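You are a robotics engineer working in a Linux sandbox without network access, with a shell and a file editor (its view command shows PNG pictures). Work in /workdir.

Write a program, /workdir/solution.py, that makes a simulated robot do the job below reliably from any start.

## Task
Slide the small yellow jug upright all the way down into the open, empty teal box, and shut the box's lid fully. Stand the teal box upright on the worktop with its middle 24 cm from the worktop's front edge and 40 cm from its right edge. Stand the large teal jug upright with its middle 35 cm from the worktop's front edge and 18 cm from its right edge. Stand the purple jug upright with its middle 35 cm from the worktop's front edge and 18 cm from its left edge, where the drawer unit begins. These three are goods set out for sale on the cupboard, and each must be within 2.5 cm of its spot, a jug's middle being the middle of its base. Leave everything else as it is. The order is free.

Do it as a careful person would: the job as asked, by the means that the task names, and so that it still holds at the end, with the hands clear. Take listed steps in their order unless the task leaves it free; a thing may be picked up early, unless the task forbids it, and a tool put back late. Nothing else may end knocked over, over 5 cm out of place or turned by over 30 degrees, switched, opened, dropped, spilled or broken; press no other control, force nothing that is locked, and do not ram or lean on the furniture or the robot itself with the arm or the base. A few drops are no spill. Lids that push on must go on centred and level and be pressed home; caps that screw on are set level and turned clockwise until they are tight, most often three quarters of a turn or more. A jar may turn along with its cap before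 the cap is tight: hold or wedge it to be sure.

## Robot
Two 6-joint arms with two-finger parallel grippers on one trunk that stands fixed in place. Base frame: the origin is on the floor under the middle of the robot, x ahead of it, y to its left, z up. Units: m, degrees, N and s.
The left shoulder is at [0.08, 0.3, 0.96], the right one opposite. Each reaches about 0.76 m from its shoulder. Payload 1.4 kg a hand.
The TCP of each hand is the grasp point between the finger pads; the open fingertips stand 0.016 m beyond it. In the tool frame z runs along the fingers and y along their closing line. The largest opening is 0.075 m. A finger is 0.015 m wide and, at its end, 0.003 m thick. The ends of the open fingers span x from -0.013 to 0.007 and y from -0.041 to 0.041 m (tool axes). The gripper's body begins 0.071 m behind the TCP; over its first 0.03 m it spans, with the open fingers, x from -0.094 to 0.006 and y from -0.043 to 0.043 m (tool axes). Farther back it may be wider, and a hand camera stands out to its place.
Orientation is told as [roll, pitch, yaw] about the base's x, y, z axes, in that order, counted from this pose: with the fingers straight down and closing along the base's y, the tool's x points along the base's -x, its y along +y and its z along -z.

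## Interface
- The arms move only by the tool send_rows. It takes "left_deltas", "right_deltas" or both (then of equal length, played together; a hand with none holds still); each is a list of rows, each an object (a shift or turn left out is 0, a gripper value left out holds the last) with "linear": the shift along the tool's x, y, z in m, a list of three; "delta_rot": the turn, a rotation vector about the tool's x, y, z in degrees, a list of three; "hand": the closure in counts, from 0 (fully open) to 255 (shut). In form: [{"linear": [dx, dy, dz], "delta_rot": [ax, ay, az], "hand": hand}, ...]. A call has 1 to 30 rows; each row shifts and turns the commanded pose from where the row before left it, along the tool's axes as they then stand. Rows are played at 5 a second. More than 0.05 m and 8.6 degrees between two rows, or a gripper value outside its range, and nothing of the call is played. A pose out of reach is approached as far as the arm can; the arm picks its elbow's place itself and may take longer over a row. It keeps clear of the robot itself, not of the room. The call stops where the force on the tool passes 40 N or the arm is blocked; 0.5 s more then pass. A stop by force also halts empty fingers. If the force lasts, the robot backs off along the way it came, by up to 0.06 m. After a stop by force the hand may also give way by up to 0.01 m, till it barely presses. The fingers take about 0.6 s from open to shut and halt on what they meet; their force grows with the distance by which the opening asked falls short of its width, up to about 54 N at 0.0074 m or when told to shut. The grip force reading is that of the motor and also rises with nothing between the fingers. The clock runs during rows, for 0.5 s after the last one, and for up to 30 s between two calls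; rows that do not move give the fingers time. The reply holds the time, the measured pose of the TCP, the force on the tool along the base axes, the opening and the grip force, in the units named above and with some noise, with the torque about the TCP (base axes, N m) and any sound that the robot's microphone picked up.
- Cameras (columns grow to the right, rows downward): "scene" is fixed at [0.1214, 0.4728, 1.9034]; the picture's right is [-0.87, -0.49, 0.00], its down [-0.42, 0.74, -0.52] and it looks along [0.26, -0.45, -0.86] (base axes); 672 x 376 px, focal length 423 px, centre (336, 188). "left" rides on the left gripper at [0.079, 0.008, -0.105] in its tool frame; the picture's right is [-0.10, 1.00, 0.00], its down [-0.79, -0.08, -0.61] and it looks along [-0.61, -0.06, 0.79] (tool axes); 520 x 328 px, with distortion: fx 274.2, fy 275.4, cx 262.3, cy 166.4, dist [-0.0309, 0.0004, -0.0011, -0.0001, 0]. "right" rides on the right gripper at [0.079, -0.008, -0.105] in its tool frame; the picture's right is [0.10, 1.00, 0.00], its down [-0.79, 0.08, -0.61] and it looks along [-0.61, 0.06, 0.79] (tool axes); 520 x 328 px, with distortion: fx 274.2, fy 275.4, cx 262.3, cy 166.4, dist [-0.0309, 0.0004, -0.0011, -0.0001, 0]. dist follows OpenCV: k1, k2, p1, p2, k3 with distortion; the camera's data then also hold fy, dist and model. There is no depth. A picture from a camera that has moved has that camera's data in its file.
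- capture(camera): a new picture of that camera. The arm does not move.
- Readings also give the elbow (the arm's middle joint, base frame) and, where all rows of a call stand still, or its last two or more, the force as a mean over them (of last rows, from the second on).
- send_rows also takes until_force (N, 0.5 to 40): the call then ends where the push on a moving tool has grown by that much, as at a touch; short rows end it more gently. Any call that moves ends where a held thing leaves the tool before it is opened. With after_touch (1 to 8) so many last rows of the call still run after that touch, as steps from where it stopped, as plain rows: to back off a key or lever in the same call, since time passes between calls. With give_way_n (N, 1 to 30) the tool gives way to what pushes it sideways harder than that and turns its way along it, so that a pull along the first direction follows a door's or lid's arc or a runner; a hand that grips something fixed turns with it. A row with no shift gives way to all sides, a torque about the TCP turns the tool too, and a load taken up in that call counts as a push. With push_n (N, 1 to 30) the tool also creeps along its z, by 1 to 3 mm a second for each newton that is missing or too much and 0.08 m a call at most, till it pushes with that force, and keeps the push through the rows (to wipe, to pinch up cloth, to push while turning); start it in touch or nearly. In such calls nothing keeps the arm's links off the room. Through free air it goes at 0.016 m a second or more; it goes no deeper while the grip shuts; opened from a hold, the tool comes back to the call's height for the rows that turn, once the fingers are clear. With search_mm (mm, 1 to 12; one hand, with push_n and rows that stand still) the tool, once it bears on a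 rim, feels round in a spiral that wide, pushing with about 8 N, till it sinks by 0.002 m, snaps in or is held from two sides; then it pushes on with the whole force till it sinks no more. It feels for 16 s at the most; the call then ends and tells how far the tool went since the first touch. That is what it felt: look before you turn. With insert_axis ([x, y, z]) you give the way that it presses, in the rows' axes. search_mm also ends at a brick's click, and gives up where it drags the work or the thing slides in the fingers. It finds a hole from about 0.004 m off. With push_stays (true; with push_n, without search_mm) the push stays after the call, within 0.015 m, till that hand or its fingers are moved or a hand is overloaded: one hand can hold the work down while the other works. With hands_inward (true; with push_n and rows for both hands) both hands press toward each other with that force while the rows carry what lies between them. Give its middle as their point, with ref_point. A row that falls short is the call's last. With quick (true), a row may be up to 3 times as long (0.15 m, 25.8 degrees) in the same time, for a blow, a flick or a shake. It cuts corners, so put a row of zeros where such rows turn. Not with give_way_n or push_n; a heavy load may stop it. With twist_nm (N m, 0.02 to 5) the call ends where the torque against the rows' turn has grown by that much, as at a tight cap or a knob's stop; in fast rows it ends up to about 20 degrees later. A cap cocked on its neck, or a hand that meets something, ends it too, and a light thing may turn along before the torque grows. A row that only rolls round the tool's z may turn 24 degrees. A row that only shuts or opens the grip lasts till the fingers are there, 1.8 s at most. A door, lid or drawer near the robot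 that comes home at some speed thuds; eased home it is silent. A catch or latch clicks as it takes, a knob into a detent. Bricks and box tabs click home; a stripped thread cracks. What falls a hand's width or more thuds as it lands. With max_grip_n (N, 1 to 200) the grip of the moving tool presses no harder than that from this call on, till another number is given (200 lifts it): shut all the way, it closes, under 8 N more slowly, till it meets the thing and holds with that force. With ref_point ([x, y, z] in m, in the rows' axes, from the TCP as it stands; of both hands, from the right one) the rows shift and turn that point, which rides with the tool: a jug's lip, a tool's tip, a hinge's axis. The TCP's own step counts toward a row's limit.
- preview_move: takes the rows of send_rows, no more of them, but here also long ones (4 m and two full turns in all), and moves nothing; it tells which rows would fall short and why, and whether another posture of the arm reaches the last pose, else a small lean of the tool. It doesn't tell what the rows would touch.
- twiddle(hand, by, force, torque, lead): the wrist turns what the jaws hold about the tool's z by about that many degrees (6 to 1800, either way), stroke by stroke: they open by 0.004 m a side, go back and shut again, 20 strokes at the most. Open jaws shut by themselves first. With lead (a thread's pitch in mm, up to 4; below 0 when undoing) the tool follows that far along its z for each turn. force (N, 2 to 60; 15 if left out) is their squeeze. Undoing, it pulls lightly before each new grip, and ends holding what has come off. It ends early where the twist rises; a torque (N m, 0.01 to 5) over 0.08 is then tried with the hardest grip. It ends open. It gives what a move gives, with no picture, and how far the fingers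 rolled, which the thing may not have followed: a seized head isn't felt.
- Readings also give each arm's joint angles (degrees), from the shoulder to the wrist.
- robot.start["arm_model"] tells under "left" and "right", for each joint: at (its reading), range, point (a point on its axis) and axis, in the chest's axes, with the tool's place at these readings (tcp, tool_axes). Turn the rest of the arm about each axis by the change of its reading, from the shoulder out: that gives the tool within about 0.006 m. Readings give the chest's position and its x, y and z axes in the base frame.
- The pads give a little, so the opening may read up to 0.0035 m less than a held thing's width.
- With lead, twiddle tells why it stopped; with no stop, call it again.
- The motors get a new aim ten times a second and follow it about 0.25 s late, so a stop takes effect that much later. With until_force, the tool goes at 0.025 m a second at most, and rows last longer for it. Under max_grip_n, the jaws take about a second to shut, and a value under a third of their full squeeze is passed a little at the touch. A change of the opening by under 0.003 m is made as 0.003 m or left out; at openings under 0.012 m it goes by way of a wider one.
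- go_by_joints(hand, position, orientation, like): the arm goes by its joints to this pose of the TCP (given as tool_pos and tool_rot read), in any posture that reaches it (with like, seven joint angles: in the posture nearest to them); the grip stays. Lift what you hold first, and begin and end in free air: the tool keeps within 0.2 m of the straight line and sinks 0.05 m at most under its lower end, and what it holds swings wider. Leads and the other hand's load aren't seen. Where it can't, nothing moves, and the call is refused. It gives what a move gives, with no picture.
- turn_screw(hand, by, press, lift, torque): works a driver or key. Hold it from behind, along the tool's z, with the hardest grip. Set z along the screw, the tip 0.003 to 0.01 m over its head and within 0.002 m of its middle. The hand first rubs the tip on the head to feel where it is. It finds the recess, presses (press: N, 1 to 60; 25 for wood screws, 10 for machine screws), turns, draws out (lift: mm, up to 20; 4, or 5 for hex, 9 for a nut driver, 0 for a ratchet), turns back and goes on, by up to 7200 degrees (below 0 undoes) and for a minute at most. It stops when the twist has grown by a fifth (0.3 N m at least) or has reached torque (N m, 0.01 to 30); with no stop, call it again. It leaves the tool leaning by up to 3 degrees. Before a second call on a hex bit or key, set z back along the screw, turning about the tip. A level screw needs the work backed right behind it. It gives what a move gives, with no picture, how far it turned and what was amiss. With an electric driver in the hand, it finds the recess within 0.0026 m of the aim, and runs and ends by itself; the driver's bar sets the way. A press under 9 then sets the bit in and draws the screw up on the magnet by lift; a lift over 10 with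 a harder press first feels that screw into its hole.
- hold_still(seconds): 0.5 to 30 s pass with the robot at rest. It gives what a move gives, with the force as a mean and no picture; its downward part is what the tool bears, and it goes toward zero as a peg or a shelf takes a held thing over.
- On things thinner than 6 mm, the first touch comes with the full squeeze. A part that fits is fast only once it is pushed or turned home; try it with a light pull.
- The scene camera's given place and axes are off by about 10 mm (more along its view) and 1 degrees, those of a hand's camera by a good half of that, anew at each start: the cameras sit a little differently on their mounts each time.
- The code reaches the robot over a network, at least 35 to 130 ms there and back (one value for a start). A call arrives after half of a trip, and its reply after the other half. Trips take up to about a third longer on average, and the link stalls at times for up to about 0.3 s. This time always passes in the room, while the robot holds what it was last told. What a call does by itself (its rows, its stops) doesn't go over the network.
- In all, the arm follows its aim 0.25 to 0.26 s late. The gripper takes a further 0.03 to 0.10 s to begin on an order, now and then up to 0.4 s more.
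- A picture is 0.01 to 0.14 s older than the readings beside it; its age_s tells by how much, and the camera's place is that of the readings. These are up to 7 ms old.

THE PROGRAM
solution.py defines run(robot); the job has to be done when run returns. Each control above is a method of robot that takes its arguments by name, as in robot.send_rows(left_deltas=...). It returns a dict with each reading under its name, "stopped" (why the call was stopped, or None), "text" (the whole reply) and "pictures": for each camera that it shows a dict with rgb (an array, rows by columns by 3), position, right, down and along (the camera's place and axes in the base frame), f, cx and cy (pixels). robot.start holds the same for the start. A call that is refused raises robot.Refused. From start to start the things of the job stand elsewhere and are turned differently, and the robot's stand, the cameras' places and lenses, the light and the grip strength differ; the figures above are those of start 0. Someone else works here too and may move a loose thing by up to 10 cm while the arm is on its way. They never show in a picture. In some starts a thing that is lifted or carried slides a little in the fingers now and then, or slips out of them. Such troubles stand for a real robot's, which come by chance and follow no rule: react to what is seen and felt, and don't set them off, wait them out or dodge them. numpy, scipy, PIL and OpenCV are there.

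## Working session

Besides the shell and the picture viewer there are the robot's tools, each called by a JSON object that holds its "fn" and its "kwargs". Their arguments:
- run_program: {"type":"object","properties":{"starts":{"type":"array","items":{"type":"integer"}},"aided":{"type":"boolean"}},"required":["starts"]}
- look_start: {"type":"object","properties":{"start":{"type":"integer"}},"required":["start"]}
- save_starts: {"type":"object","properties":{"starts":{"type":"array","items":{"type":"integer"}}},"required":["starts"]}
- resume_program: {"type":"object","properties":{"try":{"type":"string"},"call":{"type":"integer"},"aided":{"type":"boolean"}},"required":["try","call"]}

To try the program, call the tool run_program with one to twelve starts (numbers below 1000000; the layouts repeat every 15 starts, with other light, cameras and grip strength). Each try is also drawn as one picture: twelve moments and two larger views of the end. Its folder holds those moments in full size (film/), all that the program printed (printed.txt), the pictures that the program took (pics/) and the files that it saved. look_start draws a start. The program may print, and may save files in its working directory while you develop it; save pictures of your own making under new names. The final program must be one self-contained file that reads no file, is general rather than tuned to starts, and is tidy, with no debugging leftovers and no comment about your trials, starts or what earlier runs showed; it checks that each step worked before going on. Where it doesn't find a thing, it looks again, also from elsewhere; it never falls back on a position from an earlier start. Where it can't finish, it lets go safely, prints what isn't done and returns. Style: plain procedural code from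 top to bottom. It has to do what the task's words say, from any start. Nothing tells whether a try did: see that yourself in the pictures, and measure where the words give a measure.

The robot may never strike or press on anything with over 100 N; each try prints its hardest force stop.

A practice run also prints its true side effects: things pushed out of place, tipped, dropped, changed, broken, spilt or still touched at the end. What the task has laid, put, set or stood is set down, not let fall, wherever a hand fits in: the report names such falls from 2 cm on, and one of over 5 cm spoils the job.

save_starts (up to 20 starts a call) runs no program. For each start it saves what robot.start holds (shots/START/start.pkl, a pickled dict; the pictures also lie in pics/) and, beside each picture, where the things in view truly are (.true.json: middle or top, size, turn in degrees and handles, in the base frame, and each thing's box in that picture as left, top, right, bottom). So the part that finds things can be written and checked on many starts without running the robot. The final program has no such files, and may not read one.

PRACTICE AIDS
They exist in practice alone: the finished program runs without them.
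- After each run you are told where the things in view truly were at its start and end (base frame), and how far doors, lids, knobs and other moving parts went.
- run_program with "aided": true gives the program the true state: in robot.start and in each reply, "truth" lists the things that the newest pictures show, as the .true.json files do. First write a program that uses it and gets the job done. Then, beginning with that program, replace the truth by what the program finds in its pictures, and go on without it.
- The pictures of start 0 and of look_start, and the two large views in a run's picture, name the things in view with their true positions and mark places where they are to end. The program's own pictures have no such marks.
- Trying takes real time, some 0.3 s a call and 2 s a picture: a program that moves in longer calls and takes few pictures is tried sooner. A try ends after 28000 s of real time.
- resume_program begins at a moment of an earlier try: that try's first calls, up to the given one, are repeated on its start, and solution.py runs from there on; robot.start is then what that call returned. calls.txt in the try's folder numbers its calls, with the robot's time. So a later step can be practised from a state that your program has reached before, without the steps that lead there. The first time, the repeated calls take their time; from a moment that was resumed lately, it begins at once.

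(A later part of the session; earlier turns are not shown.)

View /workdir/m6.png

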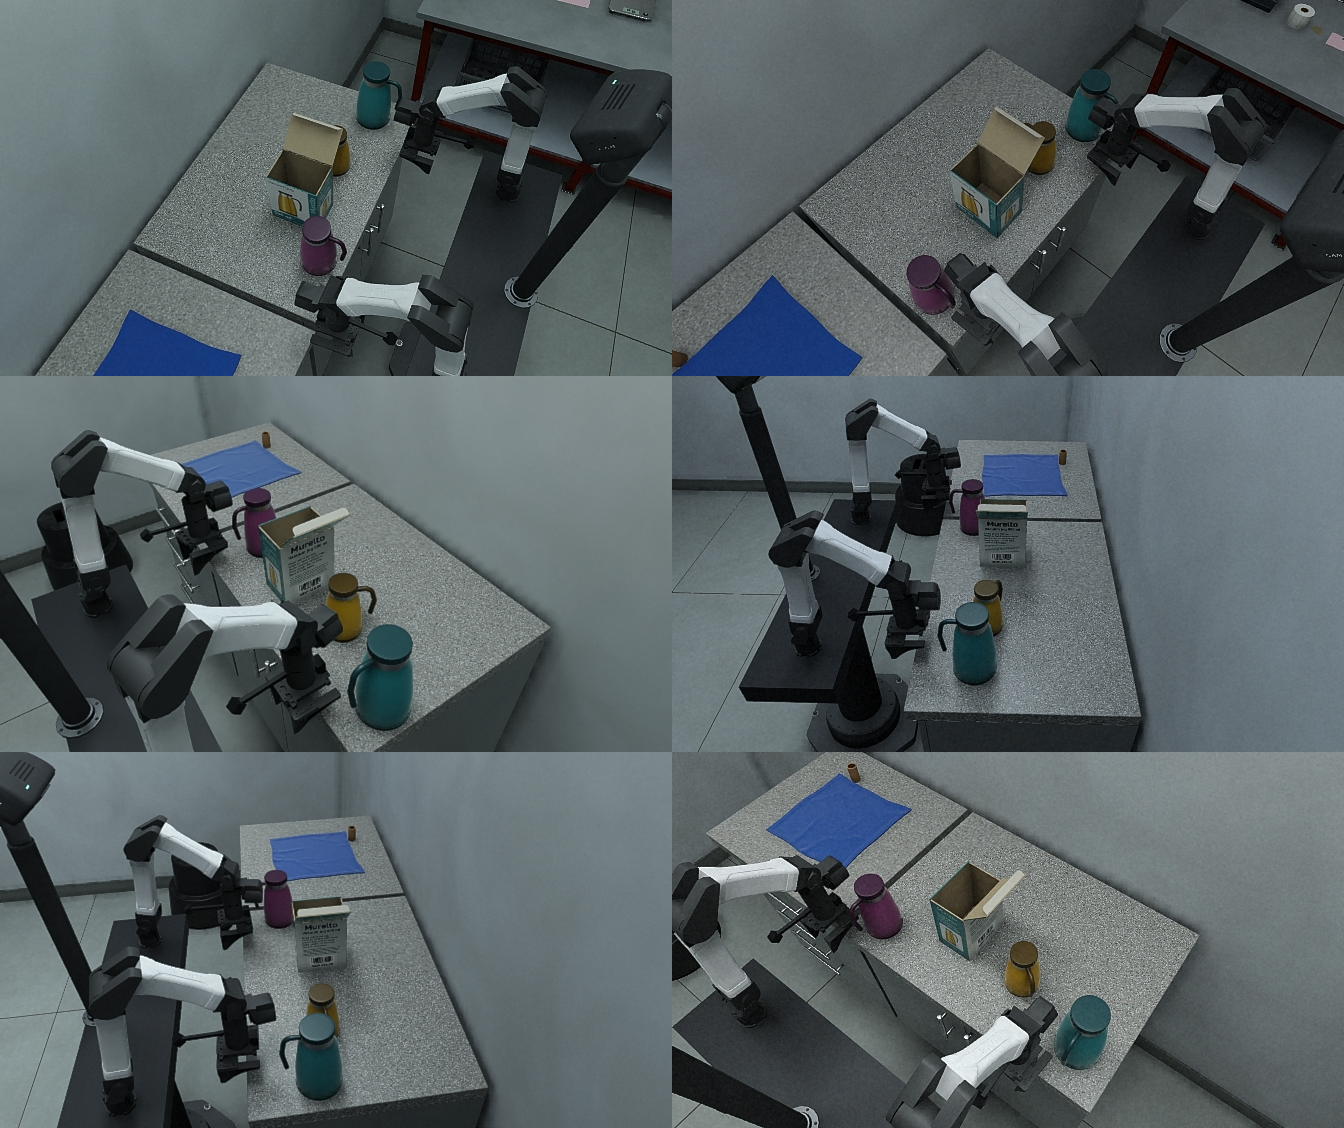

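View /workdir/m12.png

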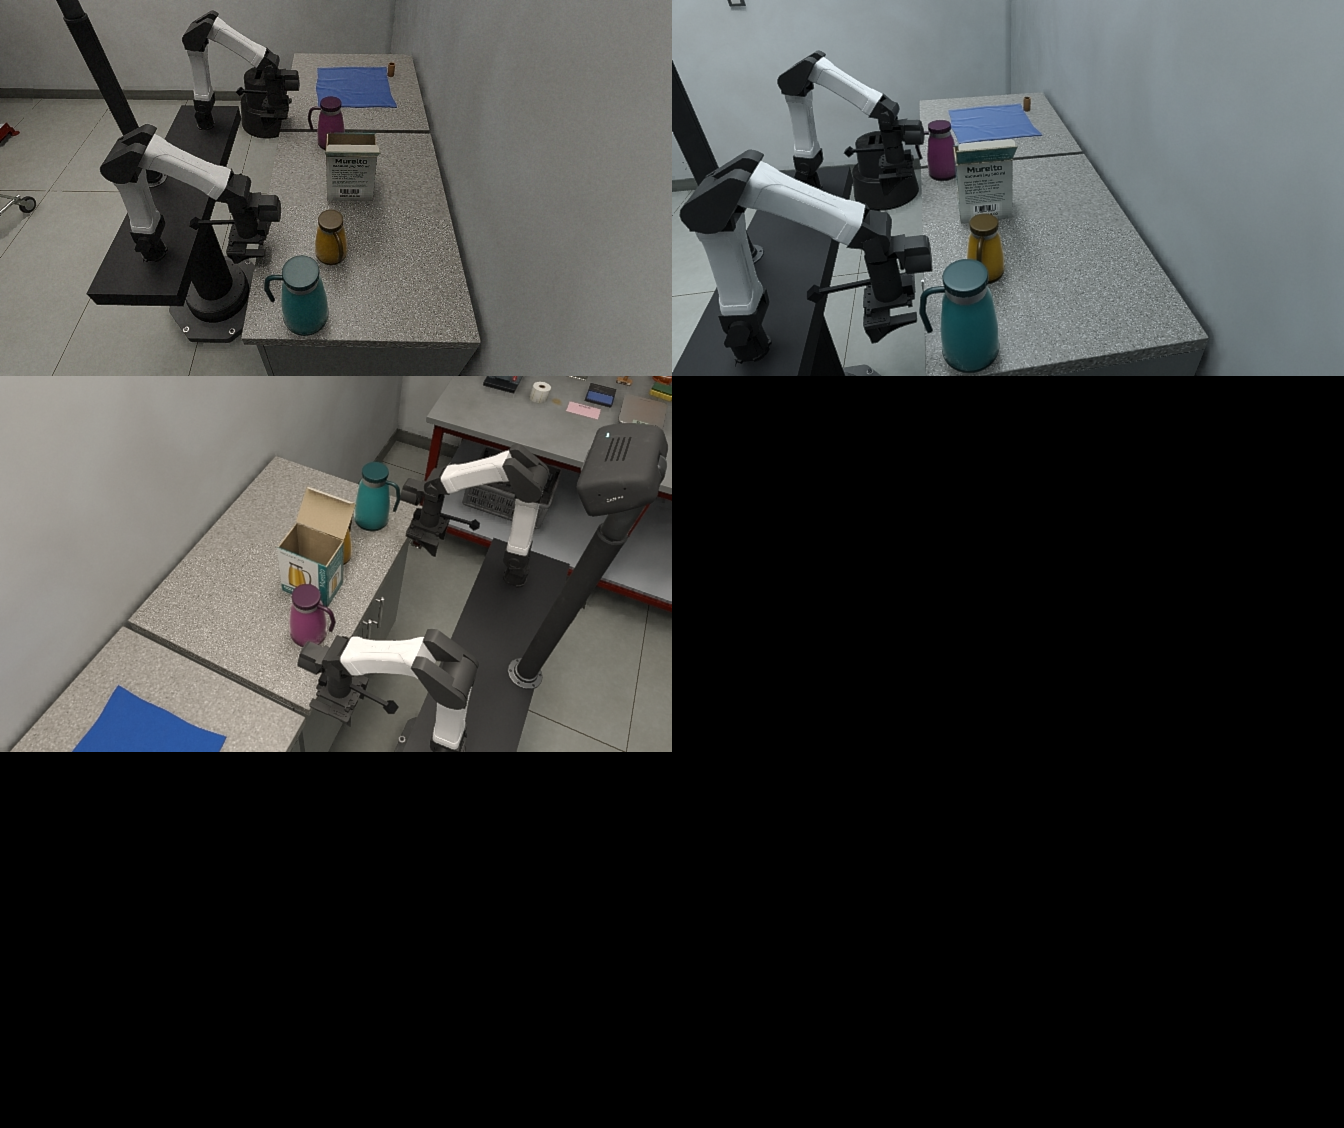

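```bash
cd /workdir; mkdir -p dev; cat > dev/kin.py <<'E'
import numpy as np, pickle
from scipy.spatial.transform import Rotation as Rot
R0=np.diag([-1.,1,-1])
def rv(v): 
    a=np.linalg.norm(v)
    if a<1e-12: return np.eye(3)
    k=v/a;K=np.array([[0,-k[2],k[1]],[k[2],0,-k[0]],[-k[1],k[0],0]])
    return np.eye(3)+np.sin(a)*K+(1-np.cos(a))*K@K
def Rz(d): return rv(np.array([0,0,np.radians(d)]))
def Ry(d): return rv(np.array([0,np.radians(d),0]))
def Rx(d): return rv(np.array([np.radians(d),0,0]))
def tool(az,tilt,roll=0): return Rz(az)@Ry(-tilt)@R0@Rz(roll)
def rpy2R(r): return Rz(r[2])@Ry(r[1])@Rx(r[0])@R0
J=[0,1,3,4,5,6]
def model(st,h):
    m=st['arm_model'][h];c=np.array(st['chest position'])
    A=np.array(m['tool_axes']).T; u,_,vt=np.linalg.svd(A)
    ax=np.array(m['axis'])[J]; ax/=np.linalg.norm(ax,axis=1)[:,None]
    return dict(at=np.array(m['at'])[J],rng=np.array(m['range'])[J],pt=np.array(m['point'])[J]+c,ax=ax,p=np.array(m['tcp'])+c,R=u@vt)
def fk(m,q):
    R=np.eye(3);t=np.zeros(3);P=[];A=[]
    for i in range(6):
        P.append(R@m['pt'][i]+t);A.append(R@m['ax'][i])
        Ri=rv(m['ax'][i]*np.radians(q[i]-m['at'][i]))
        t=t+R@(m['pt'][i]-Ri@m['pt'][i]);R=R@Ri
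    return R@m['p']+t,R@m['R'],np.array(P),np.array(A)
def ik(m,p,R,q0=None):
    q=np.array(m['at'] if q0 is None else q0,float)
    for it in range(100):
        pp,RR,P,A=fk(m,q)
        e=np.r_[p-pp,0.2*Rot.from_matrix(R@RR.T).as_rotvec()]
        if np.linalg.norm(e)<1e-4: break
        Jm=np.vstack([np.cross(A,pp-P).T,0.2*A.T])
        d=np.degrees(np.linalg.solve(Jm.T@Jm+1e-4*np.eye(6),Jm.T@e))
        d*=min(1,20/np.abs(d).max())
        q=np.clip(q+d,m['rng'][:,0],m['rng'][:,1]); q[2]=max(q[2],16)
    return q,np.linalg.norm(e)
if __name__=='__main__':
    st=pickle.load(open('shots/0/start.pkl','rb'))
    m=model(st,'right')
    print(rpy2R(st['right_tool_rot']),m['R'])
    s1=pickle.load(open('shots/1/start.pkl','rb'))
    print(fk(m,np.array(s1['right_joint angles'])[J])[0],s1['right_tool_pos'])
    for z in (0.93,1.017,1.06,1.15,1.22):
      for tilt in (0,20,35,45,50,55,60,70,80,90):
        xs=[x for x in np.arange(0.25,0.85,0.01) if ik(m,np.array([x,-0.3,z]),tool(0,tilt))[1]<5e-4]
        print(z,tilt,(round(min(xs),2),round(max(xs),2)) if xs else None,end=' | ')
      print()
E
python3 dev/kin.py
python3 -c "
import cv2,numpy as np,pickle
def im(s,c='scene'): return pickle.load(open(f'shots/{s}/start.pkl','rb'))['pictures'][c]['rgb'][:,:,::-1]
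a=cv2.resize(im(8)[90:376,130:450],None,fx=3,fy=3,interpolation=cv2.INTER_CUBIC)
b=cv2.resize(im(13)[90:376,110:380],None,fx=3,fy=3,interpolation=cv2.INTER_CUBIC)
cv2.imwrite('z.png',(255*(np.hstack([a,b])/255.)**0.7).astype(np.uint8))
"
```

```text
[[-0.99998477  0.00522053 -0.00179093]
 [ 0.00523596  0.9999483  -0.00871728]
 [ 0.00174533 -0.00872652 -0.9999604 ]] [[-0.99998817  0.00469467 -0.00126991]
 [ 0.0047053   0.99995283 -0.00849677]
 [ 0.00122997 -0.00850265 -0.9999631 ]]
[ 0.29904593 -0.24345431  0.88416978] [0.2992, -0.2438, 0.8845]
0.93 0 (np.float64(0.25), np.float64(0.49)) | 0.93 20 (np.float64(0.25), np.float64(0.59)) | 0.93 35 (np.float64(0.25), np.float64(0.66)) | 0.93 45 (np.float64(0.25), np.float64(0.7)) | 0.93 50 (np.float64(0.25), np.float64(0.72)) | 0.93 55 (np.float64(0.25), np.float64(0.74)) | 0.93 60 (np.float64(0.25), np.float64(0.76)) | 0.93 70 (np.float64(0.27), np.float64(0.79)) | 0.93 80 (np.float64(0.38), np.float64(0.82)) | 0.93 90 (np.float64(0.45), np.float64(0.83)) | 
1.017 0 (np.float64(0.25), np.float64(0.37)) | 1.017 20 (np.float64(0.25), np.float64(0.54)) | 1.017 35 (np.float64(0.25), np.float64(0.61)) | 1.017 45 (np.float64(0.25), np.float64(0.66)) | 1.017 50 (np.float64(0.25), np.float64(0.69)) | 1.017 55 (np.float64(0.25), np.float64(0.71)) | 1.017 60 (np.float64(0.25), np.float64(0.73)) | 1.017 70 (np.float64(0.25), np.float64(0.77)) | 1.017 80 (np.float64(0.26), np.float64(0.8)) | 1.017 90 (np.float64(0.3), np.float64(0.82)) | 
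1.06 0 None | 1.06 20 (np.float64(0.25), np.float64(0.49)) | 1.06 35 (np.float64(0.25), np.float64(0.58)) | 1.06 45 (np.float64(0.25), np.float64(0.63)) | 1.06 50 (np.float64(0.25), np.float64(0.66)) | 1.06 55 (np.float64(0.25), np.float64(0.68)) | 1.06 60 (np.float64(0.25), np.float64(0.71)) | 1.06 70 (np.float64(0.25), np.float64(0.75)) | 1.06 80 (np.float64(0.25), np.float64(0.79)) | 1.06 90 (np.float64(0.27), np.float64(0.81)) | 
1.15 0 None | 1.15 20 None | 1.15 35 (np.float64(0.25), np.float64(0.48)) | 1.15 45 (np.float64(0.25), np.float64(0.55)) | 1.15 50 (np.float64(0.25), np.float64(0.58)) | 1.15 55 (np.float64(0.25), np.float64(0.61)) | 1.15 60 (np.float64(0.25), np.float64(0.64)) | 1.15 70 (np.float64(0.25), np.float64(0.7)) | 1.15 80 (np.float64(0.25), np.float64(0.74)) | 1.15 90 (np.float64(0.25), np.float64(0.78)) | 
1.22 0 None | 1.22 20 None | 1.22 35 None | 1.22 45 (np.float64(0.28), np.float64(0.44)) | 1.22 50 (np.float64(0.25), np.float64(0.49)) | 1.22 55 (np.float64(0.25), np.float64(0.53)) | 1.22 60 (np.float64(0.25), np.float64(0.56)) | 1.22 70 (np.float64(0.25), np.float64(0.63)) | 1.22 80 (np.float64(0.25), np.float64(0.69)) | 1.22 90 (np.float64(0.25), np.float64(0.73)) | 
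```

View /workdir/z.png

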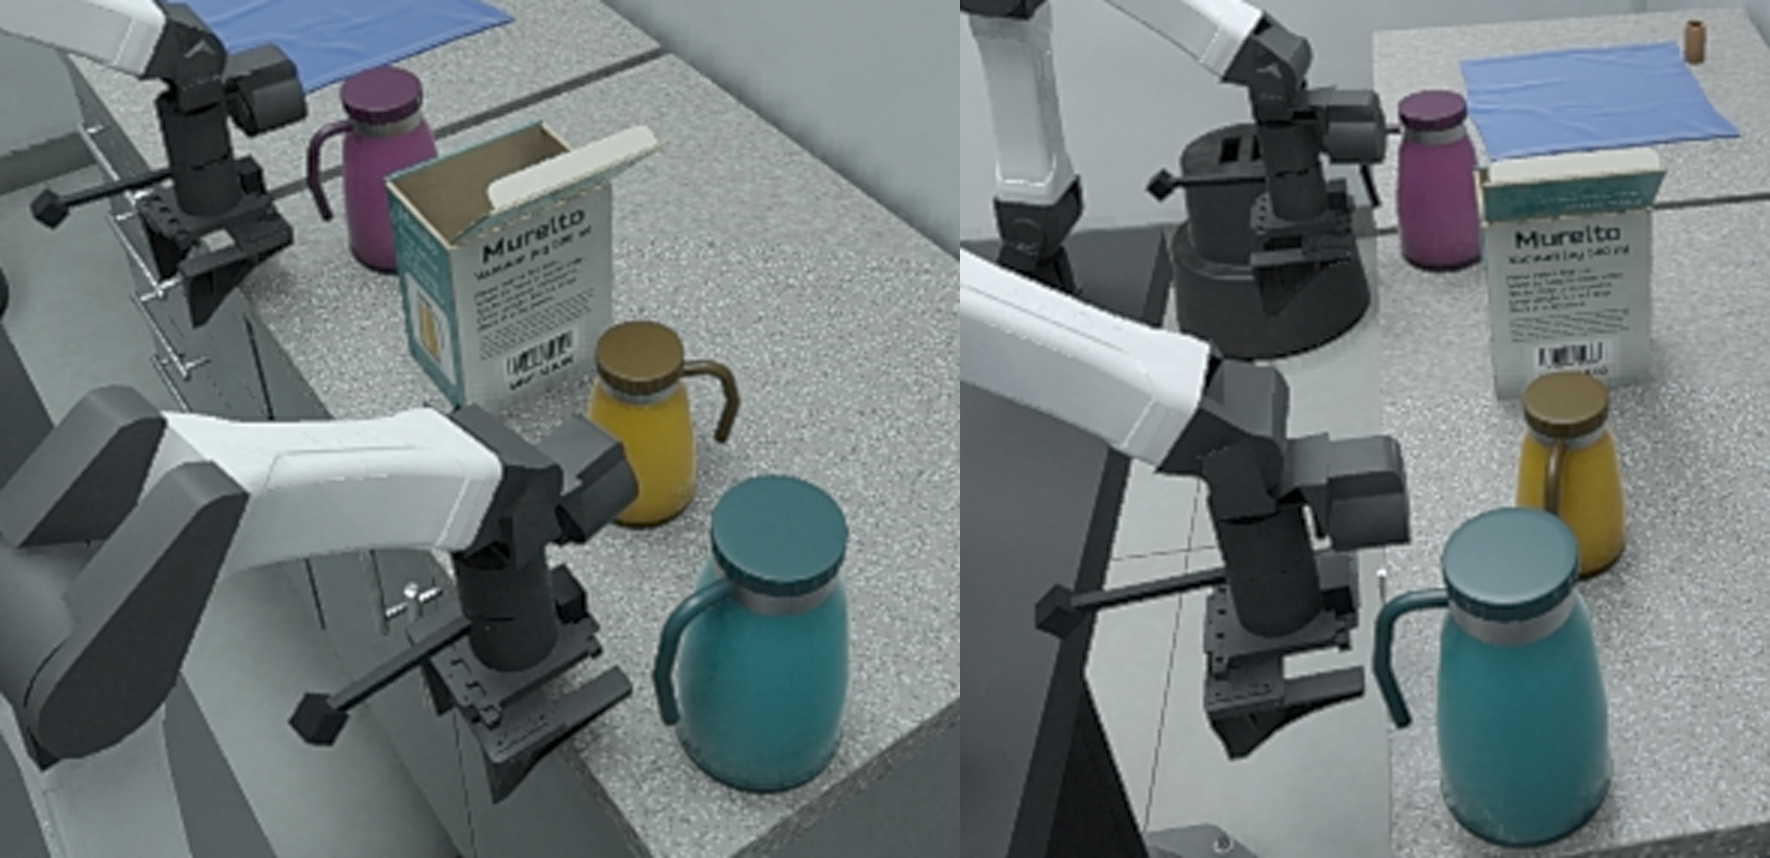

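```bash
cd /workdir; cat > dev/base.py <<'E'
import numpy as np, pickle, cv2
from scipy.spatial.transform import Rotation as Rot
np.set_printoptions(precision=4,suppress=True,linewidth=200)
R0=np.diag([-1.,1,-1])
def rv(v): return Rot.from_rotvec(v).as_matrix()
def Rz(d): return rv(np.array([0,0,np.radians(d)]))
def Ry(d): return rv(np.array([0,np.radians(d),0]))
def Rx(d): return rv(np.array([np.radians(d),0,0]))
def tool(az,tilt,roll=0): return Rz(az)@Ry(-tilt)@R0@Rz(roll)
def rpy2R(r): return Rz(r[2])@Ry(r[1])@Rx(r[0])@R0
def logR(R): return np.degrees(Rot.from_matrix(R).as_rotvec())
class S: pass
def init(robot):
    S.robot=robot;S.last=robot.start;S.cmd={};S.log=[]
    for h in ('left','right'): S.cmd[h]=pose(h)
def pose(h): return np.array(S.last[h+'_tool_pos']),rpy2R(S.last[h+'_tool_rot'])
def rep(h,tag=''):
    p,R=pose(h);c,C=S.cmd[h]
    print(tag,h,'t',S.last['time'],'p',p,'err',(p-c)*1000,'rot',logR(R@C.T).round(1),'F',S.last[h+'_contact_force'],'T',S.last[h+'_wrist_torque'],'gap',S.last[h+'_finger_gap'],S.last[h+'_gripper_force'],S.last['stopped'])
def move(h,p=None,R=None,step=0.03,astep=7,hand=None,wait=0,**kw):
    c,C=S.cmd[h]
    p=c if p is None else np.array(p,float);R=C if R is None else R
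    w=logR(C.T@R);n=int(max(1,np.ceil(np.linalg.norm(p-c)/step),np.ceil(np.linalg.norm(w)/astep)))
    rows=[]
    for i in range(n):
        Ci=C@rv(np.radians(w*i/n))
        row={'linear':(Ci.T@(p-c)/n).tolist(),'delta_rot':(w/n).tolist()}
        if hand is not None: row['hand']=hand
        rows.append(row)
    rows+=[{'linear':[0,0,0]}]*wait
    for k in range(0,len(rows),30):
        S.last=S.robot.send_rows(**{h+'_deltas':rows[k:k+30]},**kw)
        if S.last['stopped']: break
    S.cmd[h]=(p,R)
    rep(h)
    return S.last
def snap(cam,tag=''):
    r=S.robot.capture(camera=cam)
    S.log.append((tag,cam,r,dict(S.cmd)))
    return r
def dump(): pickle.dump(S.log,open('log.pkl','wb'))
def thing(r,name):
    t=r['truth']; t=t['things'] if isinstance(t,dict) and 'things' in t else t
    for o in t:
        if o['name']==name: return o
E
cat dev/base.py > solution.py; cat >> solution.py <<'E'
def run(robot):
    init(robot)
    print(robot.start.keys(), type(robot.start['truth']))
    r=move('right',[0.25,-0.40,1.10],tool(0,20))
    print(r['text'],r.keys(),list(r['pictures']))
    for i in range(3): move('right')
    r=snap('right'); print(r.keys(),r['text'])
    move('left',[0.25,0.30,1.12],tool(-20,20)); snap('left')
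    move('right',[0.33,-0.25,1.15],tool(0,35)); snap('right')
    move('right',hand=255,wait=3); snap('right')
    move('right',[0.30,-0.15,1.0],tool(-30,50),hand=0); snap('right')
    move('right',[0.30,-0.10,1.0],tool(0,55)); snap('right')
    move('right',[0.42,-0.12,1.02],tool(-45,50)); snap('right')
    move('right',[0.42,-0.05,1.08],tool(45,50)); snap('right');snap('scene')
    move('right',[0.30,-0.20,1.10],tool(20,30)); snap('right')
    move('left',[0.28,0.10,1.15],tool(-10,35)); snap('left')
    move('left',[0.26,0.05,1.02],tool(40,50)); snap('left')
    move('left',[0.28,0.05,1.10],tool(-70,50)); snap('left'); snap('scene')
    dump()
E
```

```text
(no output)
```

{"fn": "run_program", "kwargs": {"starts": [5], "aided": true}}

```text
start 5: the program ran to its end; ended at 28 s after 29 calls; force stops 0; side effects: none; picture: runs/003_start5/film.png
truly, at the start (base frame, m): small vacuum jug middle [0.539, -0.25, 0.945], turned -28.0 degrees; small jug box middle [0.578, 0.146, 0.966], turned -180.0 degrees; store cupboard worktop top [0.598, -0.1, 0.87], turned -90.0 degrees; small jug box lid middle [0.578, 0.058, 1.103], turned to 133.6 degrees (shut 0.0, open 170.0); large vacuum jug middle [0.437, -0.402, 0.972], turned -180.0 degrees; medium vacuum jug middle [0.394, 0.19, 0.957], turned -180.0 degrees; medium jug lid middle [0.41, 0.19, 1.04], turned 180.0 degrees; large jug lid middle [0.453, -0.402, 1.07], turned 180.0 degrees; small jug lid middle [0.525, -0.242, 1.015], turned -28.0 degrees
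truly, at the end (base frame, m): small vacuum jug middle [0.539, -0.25, 0.945], turned -28.0 degrees; small jug box middle [0.578, 0.146, 0.966], turned -180.0 degrees; store cupboard worktop top [0.598, -0.1, 0.87], turned -90.0 degrees; small jug box lid middle [0.578, 0.058, 1.103], turned to 133.6 degrees (shut 0.0, open 170.0); large vacuum jug middle [0.437, -0.402, 0.972], turned -180.0 degrees; medium vacuum jug middle [0.409, 0.182, 0.957], turned -164.0 degrees; medium jug lid middle [0.425, 0.187, 1.04], turned -164.0 degrees; large jug lid middle [0.453, -0.402, 1.07], turned 180.0 degrees; small jug lid middle [0.525, -0.242, 1.015], turned -28.0 degrees
truly, parts that move: small jug box lid turns from 0 (shut) to 170 (open) degrees: 133.6 at the start, 133.6 to 133.6 on the way, 133.6 at the end
ce', 'left_joint angles', 'left_elbow', 'right_tool_pos', 'right_tool_rot', 'right_contact_force', 'right_wrist_torque', 'right_finger_gap', 'right_gripper_force', 'right_joint angles', 'right_elbow', 'right hand out of reach, approached as far as the arm can', "right joints allow a turn about the tool's z of", 'chest position', 'chest axes', 'truth', 'pictures']) []
 right t 1.8 p [ 0.2416 -0.4397  1.0534] err [ -8.4 -39.7 -46.6] rot [-0.  13.  -0.5] F [0.4, -1.5, -2.1] T [-0.05, -0.03, 0.06] gap 0.0749 0.0 None
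 right t 2.5 p [ 0.2417 -0.4397  1.0534] err [ -8.3 -39.7 -46.6] rot [-0.  13.  -0.5] F [-0.6, -0.1, -1.1] T [-0.11, -0.03, 0.01] gap 0.0749 0.1 None
 right t 3.3 p [ 0.2417 -0.4396  1.0535] err [ -8.3 -39.6 -46.5] rot [-0.  13.  -0.5] F [0.0, -0.9, -1.5] T [-0.05, -0.01, 0.03] gap 0.0749 0.1 None
dict_keys(['stopped', 'text', 'taken', 'truth', 'pictures']) taken
 left t 4.4 p [0.2928 0.3012 1.0537] err [ 42.8   1.2 -66.3] rot [ 2.9 14.2 15.1] F [2.3, -1.2, 0.1] T [0.03, -0.02, 0.05] gap 0.0749 0.1 None
 right t 6.2 p [ 0.3289 -0.2872  1.0857] err [ -1.1 -37.2 -64.3] rot [ 0.2 12.8 -0.3] F [-4.4, -1.1, -5.8] T [0.01, 0.04, 0.07] gap 0.0749 0.0 None
 right t 8.3 p [ 0.3294 -0.2877  1.0865] err [ -0.6 -37.7 -63.5] rot [ 0.2 12.7 -0.3] F [-1.8, -0.4, -2.0] T [-0.01, 0.04, -0.01] gap 0.0 39.3 None
 right t 10.4 p [ 0.2738 -0.185   0.9506] err [-26.2 -35.  -49.4] rot [ 1.  12.  -0.2] F [0.6, -1.3, 1.4] T [0.04, 0.07, 0.05] gap 0.0749 0.0 None
 right t 12.1 p [ 0.2731 -0.1396  0.9486] err [-26.9 -39.6 -51.4] rot [-0.  12.1 -0.9] F [2.1, 2.6, 1.5] T [-0.07, 0.02, -0.11] gap 0.0749 0.2 None
 right t 14.1 p [ 0.3915 -0.1593  0.943 ] err [-28.5 -39.3 -77. ] rot [ 0.2 12.2  0.1] F [-5.2, -4.2, -2.1] T [0.05, 0.03, 0.02] gap 0.0749 0.0 None
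 right t 17.4 p [ 0.4057 -0.0886  1.0022] err [-14.3 -38.6 -77.8] rot [ 0.1 11.7 -0.7] F [-3.7, -0.6, -1.6] T [0.03, -0.03, -0.09] gap 0.0749 0.1 None
 right t 19.5 p [ 0.2917 -0.2368  1.0438] err [ -8.3 -36.8 -56.2] rot [-0.1 12.6  0.1] F [-2.9, -0.1, -4.7] T [0.07, -0.08, 0.05] gap 0.0749 0.0 None
 left t 21.6 p [0.3758 0.1146 1.061 ] err [ 95.8  14.6 -89. ] rot [ 2.7 14.4 14.2] F [-6.3, 6.0, -6.6] T [-0.03, 0.02, -0.1] gap 0.0749 0.0 None
 left t 23.6 p [0.346 0.077 0.966] err [ 86.  27. -54.] rot [-1.1 18.4  2. ] F [-1.7, 3.0, -0.8] T [-0.08, 0.03, -0.02] gap 0.0749 0.0 None
 left t 27.5 p [0.3883 0.0773 1.0346] err [108.3  27.3 -65.4] rot [-0.4 17.9  2.5] F [-6.7, 1.6, -4.1] T [-0.02, -0.03, 0.05] gap 0.0749 0.1 None
```

```bash
cd /workdir; ls runs/003_start5 runs/003_start5/pics | head -60; head -c 3000 runs/003_start5/printed.txt; cat runs/003_start5/calls.txt | head -8
```

```text
runs/003_start5:
calls.txt
film
film.png
log.pkl
pics
printed.txt
solution.py

runs/003_start5/pics:
000_left.json
000_left.png
000_right.json
000_right.png
000_scene.json
000_scene.png
005_right.json
005_right.png
007_left.json
007_left.png
010_right.json
010_right.png
012_right.json
012_right.png
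014_right.json
014_right.png
017_right.json
017_right.png
019_right.json
019_right.png
022_right.json
022_right.png
023_scene.json
023_scene.png
025_right.json
025_right.png
027_left.json
027_left.png
030_left.json
030_left.png
032_left.json
032_left.png
033_scene.json
033_scene.png
dict_keys(['stopped', 'text', 'time', 'left_tool_pos', 'left_tool_rot', 'left_contact_force', 'left_wrist_torque', 'left_finger_gap', 'left_gripper_force', 'left_joint angles', 'left_elbow', 'right_tool_pos', 'right_tool_rot', 'right_contact_force', 'right_wrist_torque', 'right_finger_gap', 'right_gripper_force', 'right_joint angles', 'right_elbow', 'chest position', 'chest axes', 'truth', 'pictures', 'arm_model']) <class 'list'>
 right t 1.0 p [ 0.2416 -0.4396  1.0534] err [ -8.4 -39.6 -46.6] rot [-0.  13.  -0.5] F [-0.6, -0.9, -0.9] T [-0.05, 0.01, 0.06] gap 0.0749 0.1 None
time: 1.0
left_tool_pos: [0.3063, 0.3004, 1.0332]
left_tool_rot: [0.3, -0.2, -0.5]
left_contact_force: [0.1, -0.1, 0.6]
left_wrist_torque: [-0.03, 0.02, 0.03]
left_finger_gap: 0.0749
left_gripper_force: 0.0
left_joint angles: [0.2, 4.8, 0.0, 87.4, 87.6, 90.3, -0.3]
left_elbow: [0.1018, 0.3001, 1.223]
right_tool_pos: [0.2416, -0.4396, 1.0534]
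right_tool_rot: [-0.1, -7.0, -0.5]
right_contact_force: [-0.6, -0.9, -0.9]
right_wrist_torque: [-0.05, 0.01, 0.06]
right_finger_gap: 0.0749
right_gripper_force: 0.1
right_joint angles: [-34.3, -4.5, 0.0, 91.1, 87.5, 86.1, -33.6]
right_elbow: [0.059, -0.3001, 1.2231]
right hand out of reach, approached as far as the arm can: row 2 (row 2: joint 4 at its end (1 is at the shoulder); short by 0.013 m and 2.0 degrees)
right joints allow a turn about the tool's z of: [130.0, -60.0]
chest position: [-0.0001, 0.0001, 0.9601]
chest axes: [[1.0, 0.0, 0.0], [0.0, 1.0, 0.0], [0.0, 0.0, 1.0]] dict_keys(['stopped', 'text', 'time', 'left_tool_pos', 'left_tool_rot', 'left_contact_force', 'left_wrist_torque', 'left_finger_gap', 'left_gripper_force', 'left_joint angles', 'left_elbow', 'right_tool_pos', 'right_tool_rot', 'right_contact_force', 'right_wrist_torque', 'right_finger_gap', 'right_gripper_force', 'right_joint angles', 'right_elbow', 'right hand out of reach, approached as far as the arm can', "right joints allow a turn about the tool's z of", 'chest position', 'chest axes', 'truth', 'pictures']) []
 right t 1.8 p [ 0.2416 -0.4397  1.0534] err [ -8.4 -39.7 -46.6] rot [-0.  13.  -0.5] F [0.4, -1.5, -2.1] T [-0.05, -0.03, 0.06] gap 0.0749 0.0 None
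 right t 2.5 p [ 0.2417 -0.4397  1.0534] err [ -8.3 -39.7 -46.6] rot [-0.  13.  -0.5] F [-0.6, -0.1, -1.1] T [-0.11, -0.03, 0.01] gap 0.0749 0.1 None
 right t 3.3 p [ 0.2417 -0.4396  1.0535] err [ -8.3 -39.6 -46.5] rot [-0.  13.  -0.5] F [0.0, -0.9, -1.5] T [-0.05, -0.01, 0.03] gap 0.0749 0.1 None
dict_keys(['stopped', 'text', 'taken', 'truth', 'pictures']) taken
 left t 4.4 p [0.2928 0.3012 1.0537] err [ 42.8   1.2 -66.3] rot [ 2.9 14.2 15.1] F [2.3, -1.2, 0.1] T [0.03, -0.02, 0.05] gap 0.0749 0.1 None
 right t 6.2 p [ 0.3289 -0.2872  1.0857] err [ -1.1 -37.2 -64.3] rot [ 0.2 12.8 -0.3] F [-4.4, -1.1, -5.8] T [0.01, 0.04, 0.07] gap 0.0749 0.0 None
 right t 8.3 p [ 0.3294 -0.2877  1.0865] err [ -0.6 -37.7 -63.5] rot [ 0.2 12.7 -0.3] F [-1.8, -0.4, -2.0] T [-0.01, 0.04, -0.01] gap 0.0 39.3 None
 right t 101 1.0 s send_rows
2 1.8 s send_rows
3 2.5 s send_rows
4 3.3 s send_rows
5 3.4 s capture
6 4.4 s send_rows
7 4.5 s capture
8 6.2 s send_rows
```

View /workdir/runs/003_start5/film.png

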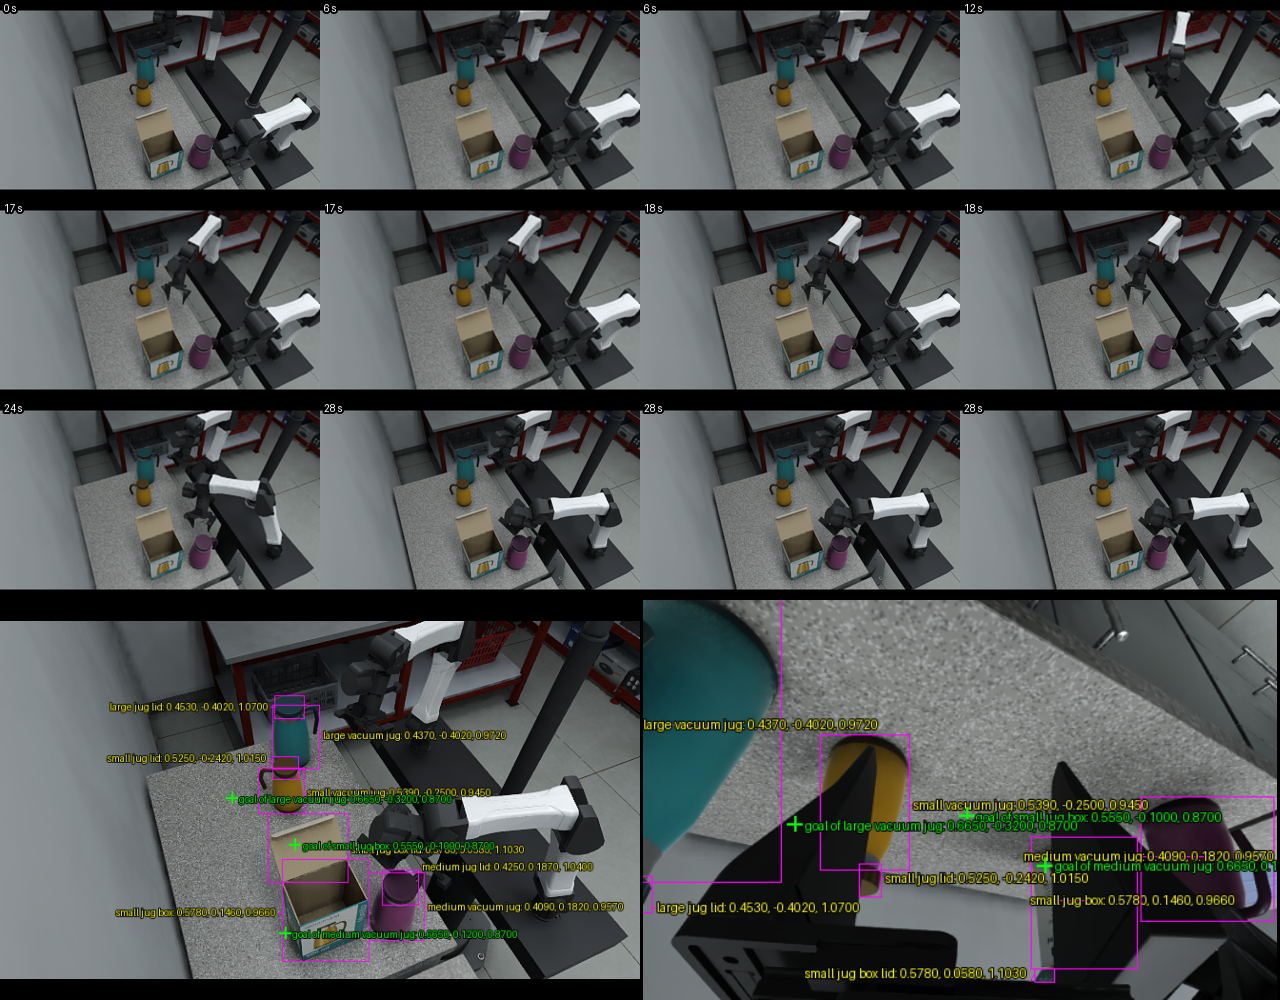

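```bash
cd /workdir; cat > dev/mont.py <<'E'
import sys,cv2,numpy as np,os
# usage: mont.py out cols scale files...
out,cols,sc=sys.argv[1],int(sys.argv[2]),float(sys.argv[3])
ims=[]
for f in sys.argv[4:]:
    im=cv2.imread(f)
    if ('left' in os.path.basename(f) or 'right' in os.path.basename(f)): im=im[::-1,::-1].copy()
    im=(255*(im/255.)**0.75).astype(np.uint8)
    im=cv2.resize(im,None,fx=sc,fy=sc,interpolation=cv2.INTER_CUBIC if sc>1 else cv2.INTER_AREA)
    cv2.putText(im,os.path.basename(f)[:-4],(4,14),0,0.5,(0,255,255),1)
    ims.append(im)
H=max(i.shape[0] for i in ims);W=max(i.shape[1] for i in ims)
ims=[cv2.copyMakeBorder(i,0,H-i.shape[0],0,W-i.shape[1],0) for i in ims]
while len(ims)%cols: ims.append(np.zeros_like(ims[0]))
cv2.imwrite(out,np.vstack([np.hstack(ims[i:i+cols]) for i in range(0,len(ims),cols)]))
E
cd runs/003_start5/pics; python3 ../../../dev/mont.py /workdir/z.png 3 1 005_right.png 007_left.png 010_right.png 012_right.png 014_right.png 017_right.png 019_right.png 022_right.png 025_right.png 027_left.png 030_left.png 032_left.png
```

```text
(no output)
```

View /workdir/z.png

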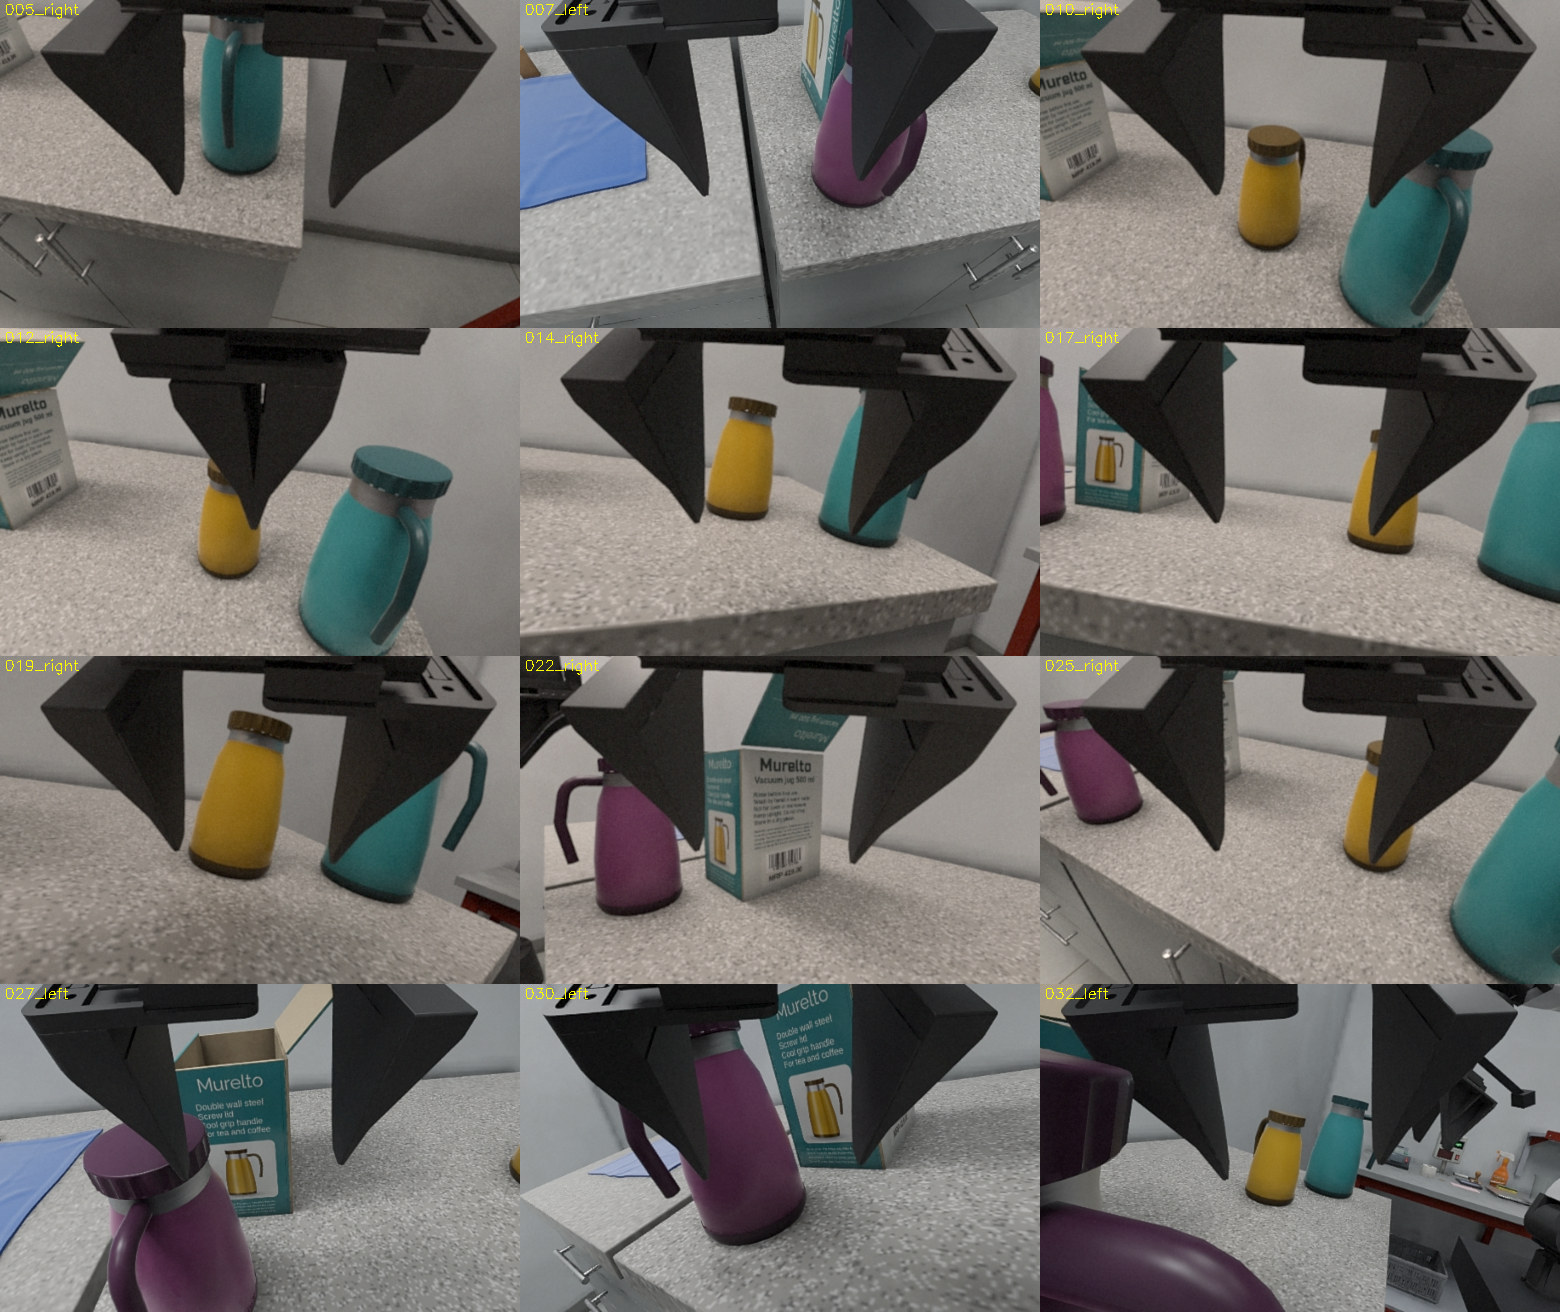

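```bash
cd /workdir; cat > dev/base.py <<'E'
import numpy as np, pickle, cv2
from scipy.spatial.transform import Rotation as Rot
np.set_printoptions(precision=4,suppress=True,linewidth=200)
R0=np.diag([-1.,1,-1])
def rv(v): return cv2.Rodrigues(np.asarray(v,float))[0]
def Rz(d): return rv(np.array([0,0,np.radians(d)]))
def Ry(d): return rv(np.array([0,np.radians(d),0]))
def Rx(d): return rv(np.array([np.radians(d),0,0]))
def tool(az,tilt,roll=0): return Rz(az)@Ry(-tilt)@R0@Rz(roll)
def rpy2R(r): return Rz(r[2])@Ry(r[1])@Rx(r[0])@R0
def logR(R): return np.degrees(Rot.from_matrix(R).as_rotvec())
J=[0,1,3,4,5,6]
def model(st,h):
    m=st['arm_model'][h];c=np.array(st['chest position'])
    A=np.array(m['tool_axes']).T; u,_,vt=np.linalg.svd(A)
    ax=np.array(m['axis'])[J]; ax/=np.linalg.norm(ax,axis=1)[:,None]
    return dict(at=np.array(m['at'])[J],rng=np.array(m['range'])[J],pt=np.array(m['point'])[J]+c,ax=ax,p=np.array(m['tcp'])+c,R=u@vt)
def fk(m,q):
    R=np.eye(3);t=np.zeros(3);P=[];A=[]
    for i in range(6):
        P.append(R@m['pt'][i]+t);A.append(R@m['ax'][i])
        Ri=rv(m['ax'][i]*np.radians(q[i]-m['at'][i]))
        t=t+R@(m['pt'][i]-Ri@m['pt'][i]);R=R@Ri
    return R@m['p']+t,R@m['R'],np.array(P),np.array(A)
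def ik(m,p,R,q0=None):
    q=np.array(m['at'] if q0 is None else q0,float)
    for it in range(60):
        pp,RR,P,A=fk(m,q)
        e=np.r_[p-pp,0.2*np.radians(logR(R@RR.T))]
        if np.linalg.norm(e)<1e-4: break
        Jm=np.vstack([np.cross(A,pp-P).T,0.2*A.T])
        d=np.degrees(np.linalg.solve(Jm.T@Jm+1e-4*np.eye(6),Jm.T@e))
        d*=min(1,20/np.abs(d).max())
        q=np.clip(q+d,m['rng'][:,0]+1,m['rng'][:,1]-1); q[2]=max(q[2],20)
    return q,np.linalg.norm(e)
class S: pass
def init(robot,st=None):
    S.robot=robot;S.last=robot.start;S.log=[]
    S.m={h:model(robot.start,h) for h in ('left','right')}
def pose(h): return np.array(S.last[h+'_tool_pos']),rpy2R(S.last[h+'_tool_rot'])
def joints(h): return np.array(S.last[h+'_joint angles'])[J]
def rep(h,c=None,C=None,tag=''):
    p,R=pose(h)
    if c is None: c,C=p,R
    extra=[k+': '+str(v) for k,v in S.last.items() if ' ' in k and 'joint angles' not in k and 'chest' not in k and 'joints allow' not in k]
    print(tag,h[0],'t',S.last['time'],'p',p,'err',((p-c)*1000).round(1),logR(R@C.T).round(1),'F',S.last[h+'_contact_force'],'gap',S.last[h+'_finger_gap'],S.last[h+'_gripper_force'],S.last['stopped'] or '',*extra)
def send(h,poses,hand=None,wait=0,**kw):
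    c,C=pose(h);rows=[]
    for p,R in poses:
        row={'linear':(C.T@(p-c)).tolist(),'delta_rot':logR(C.T@R).tolist()}
        if hand is not None: row['hand']=hand
        rows.append(row);c,C=p,R
    rows+=[{'linear':[0,0,0]}]*wait
    for k in range(0,len(rows),30):
        S.last=S.robot.send_rows(**{h+'_deltas':rows[k:k+30]},**kw)
        if S.last['stopped']: break
    rep(h,c,C)
    return S.last
def line(c,C,p,R,step,astep):
    w=logR(C.T@R);n=int(max(1,np.ceil(np.linalg.norm(p-c)/step),np.ceil(np.linalg.norm(w)/astep)))
    return [(c+(p-c)*i/n,C@rv(np.radians(w*i/n))) for i in range(1,n+1)]
def move(h,p=None,R=None,step=0.03,astep=7,**kw):
    c,C=pose(h)
    p=c if p is None else np.array(p,float);R=C if R is None else R
    poses=line(c,C,p,R,step,astep);q=joints(h);ok=True
    for a,A in poses:
        q,e=ik(S.m[h],a,A,q); ok&=e<1e-3
    if e>1e-3: print('UNREACHABLE',p,e);return
    if not ok:
        print('joint path');q0=joints(h);n=len(poses)+2
        poses=[fk(S.m[h],q0+(q-q0)*i/n)[:2] for i in range(1,n+1)]
    return send(h,poses,**kw)
def snap(cam,tag=''):
    r=S.robot.capture(camera=cam)
    S.log.append((tag,cam,r,{k:v for k,v in S.last.items() if k not in('pictures','text')}))
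    return r
def dump(): pickle.dump(S.log,open('log.pkl','wb'))
def thing(r,name):
    for o in r['truth']:
        if o['name']==name: return o
E
cat dev/base.py > solution.py; cat >> solution.py <<'E'
def run(robot):
    init(robot)
    for h,s in (('left',1),('right',-1)):
        snap(h)
        move(h,[0.24,0.3*s,1.0],tool(0,12))
        move(h,[0.25,0.3*s,1.12],tool(0,35)); snap(h)
    snap('scene')
    for h,s in (('right',-1),('left',1)):
        for p,az,t in [([0.30,0.30,1.17],0,42),([0.30,0.25,1.08],25,25),([0.32,0.30,1.02],0,50),([0.30,0.15,1.02],-25,45),([0.35,0.10,1.05],20,55),([0.36,0.05,1.14],0,38),([0.36,0.05,1.02],-50,50),([0.36,0.05,1.02],50,50),([0.33,0.15,1.15],30,45),([0.45,0.25,1.20],30,52),([0.45,0.25,1.20],70,55),([0.30,0.3,1.15],0,45)]:
            move(h,[p[0],p[1]*s,p[2]],tool(-s*az,t)); move(h,[p[0],p[1]*s,p[2]],tool(-s*az,t)); snap(h)
        for g in (128,255):
            move(h,hand=g,wait=3); snap(h)
        move(h,hand=0,wait=3)
    move('right',[0.30,-0.05,1.15],tool(0,55))
    move('left',[0.27,0.10,1.17],tool(-90,52)); snap('left')
    move('right',[0.30,-0.05,1.15],tool(90,55)); snap('left');snap('right')
    snap('scene')
    dump()
E
```

```text
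(no output)
```

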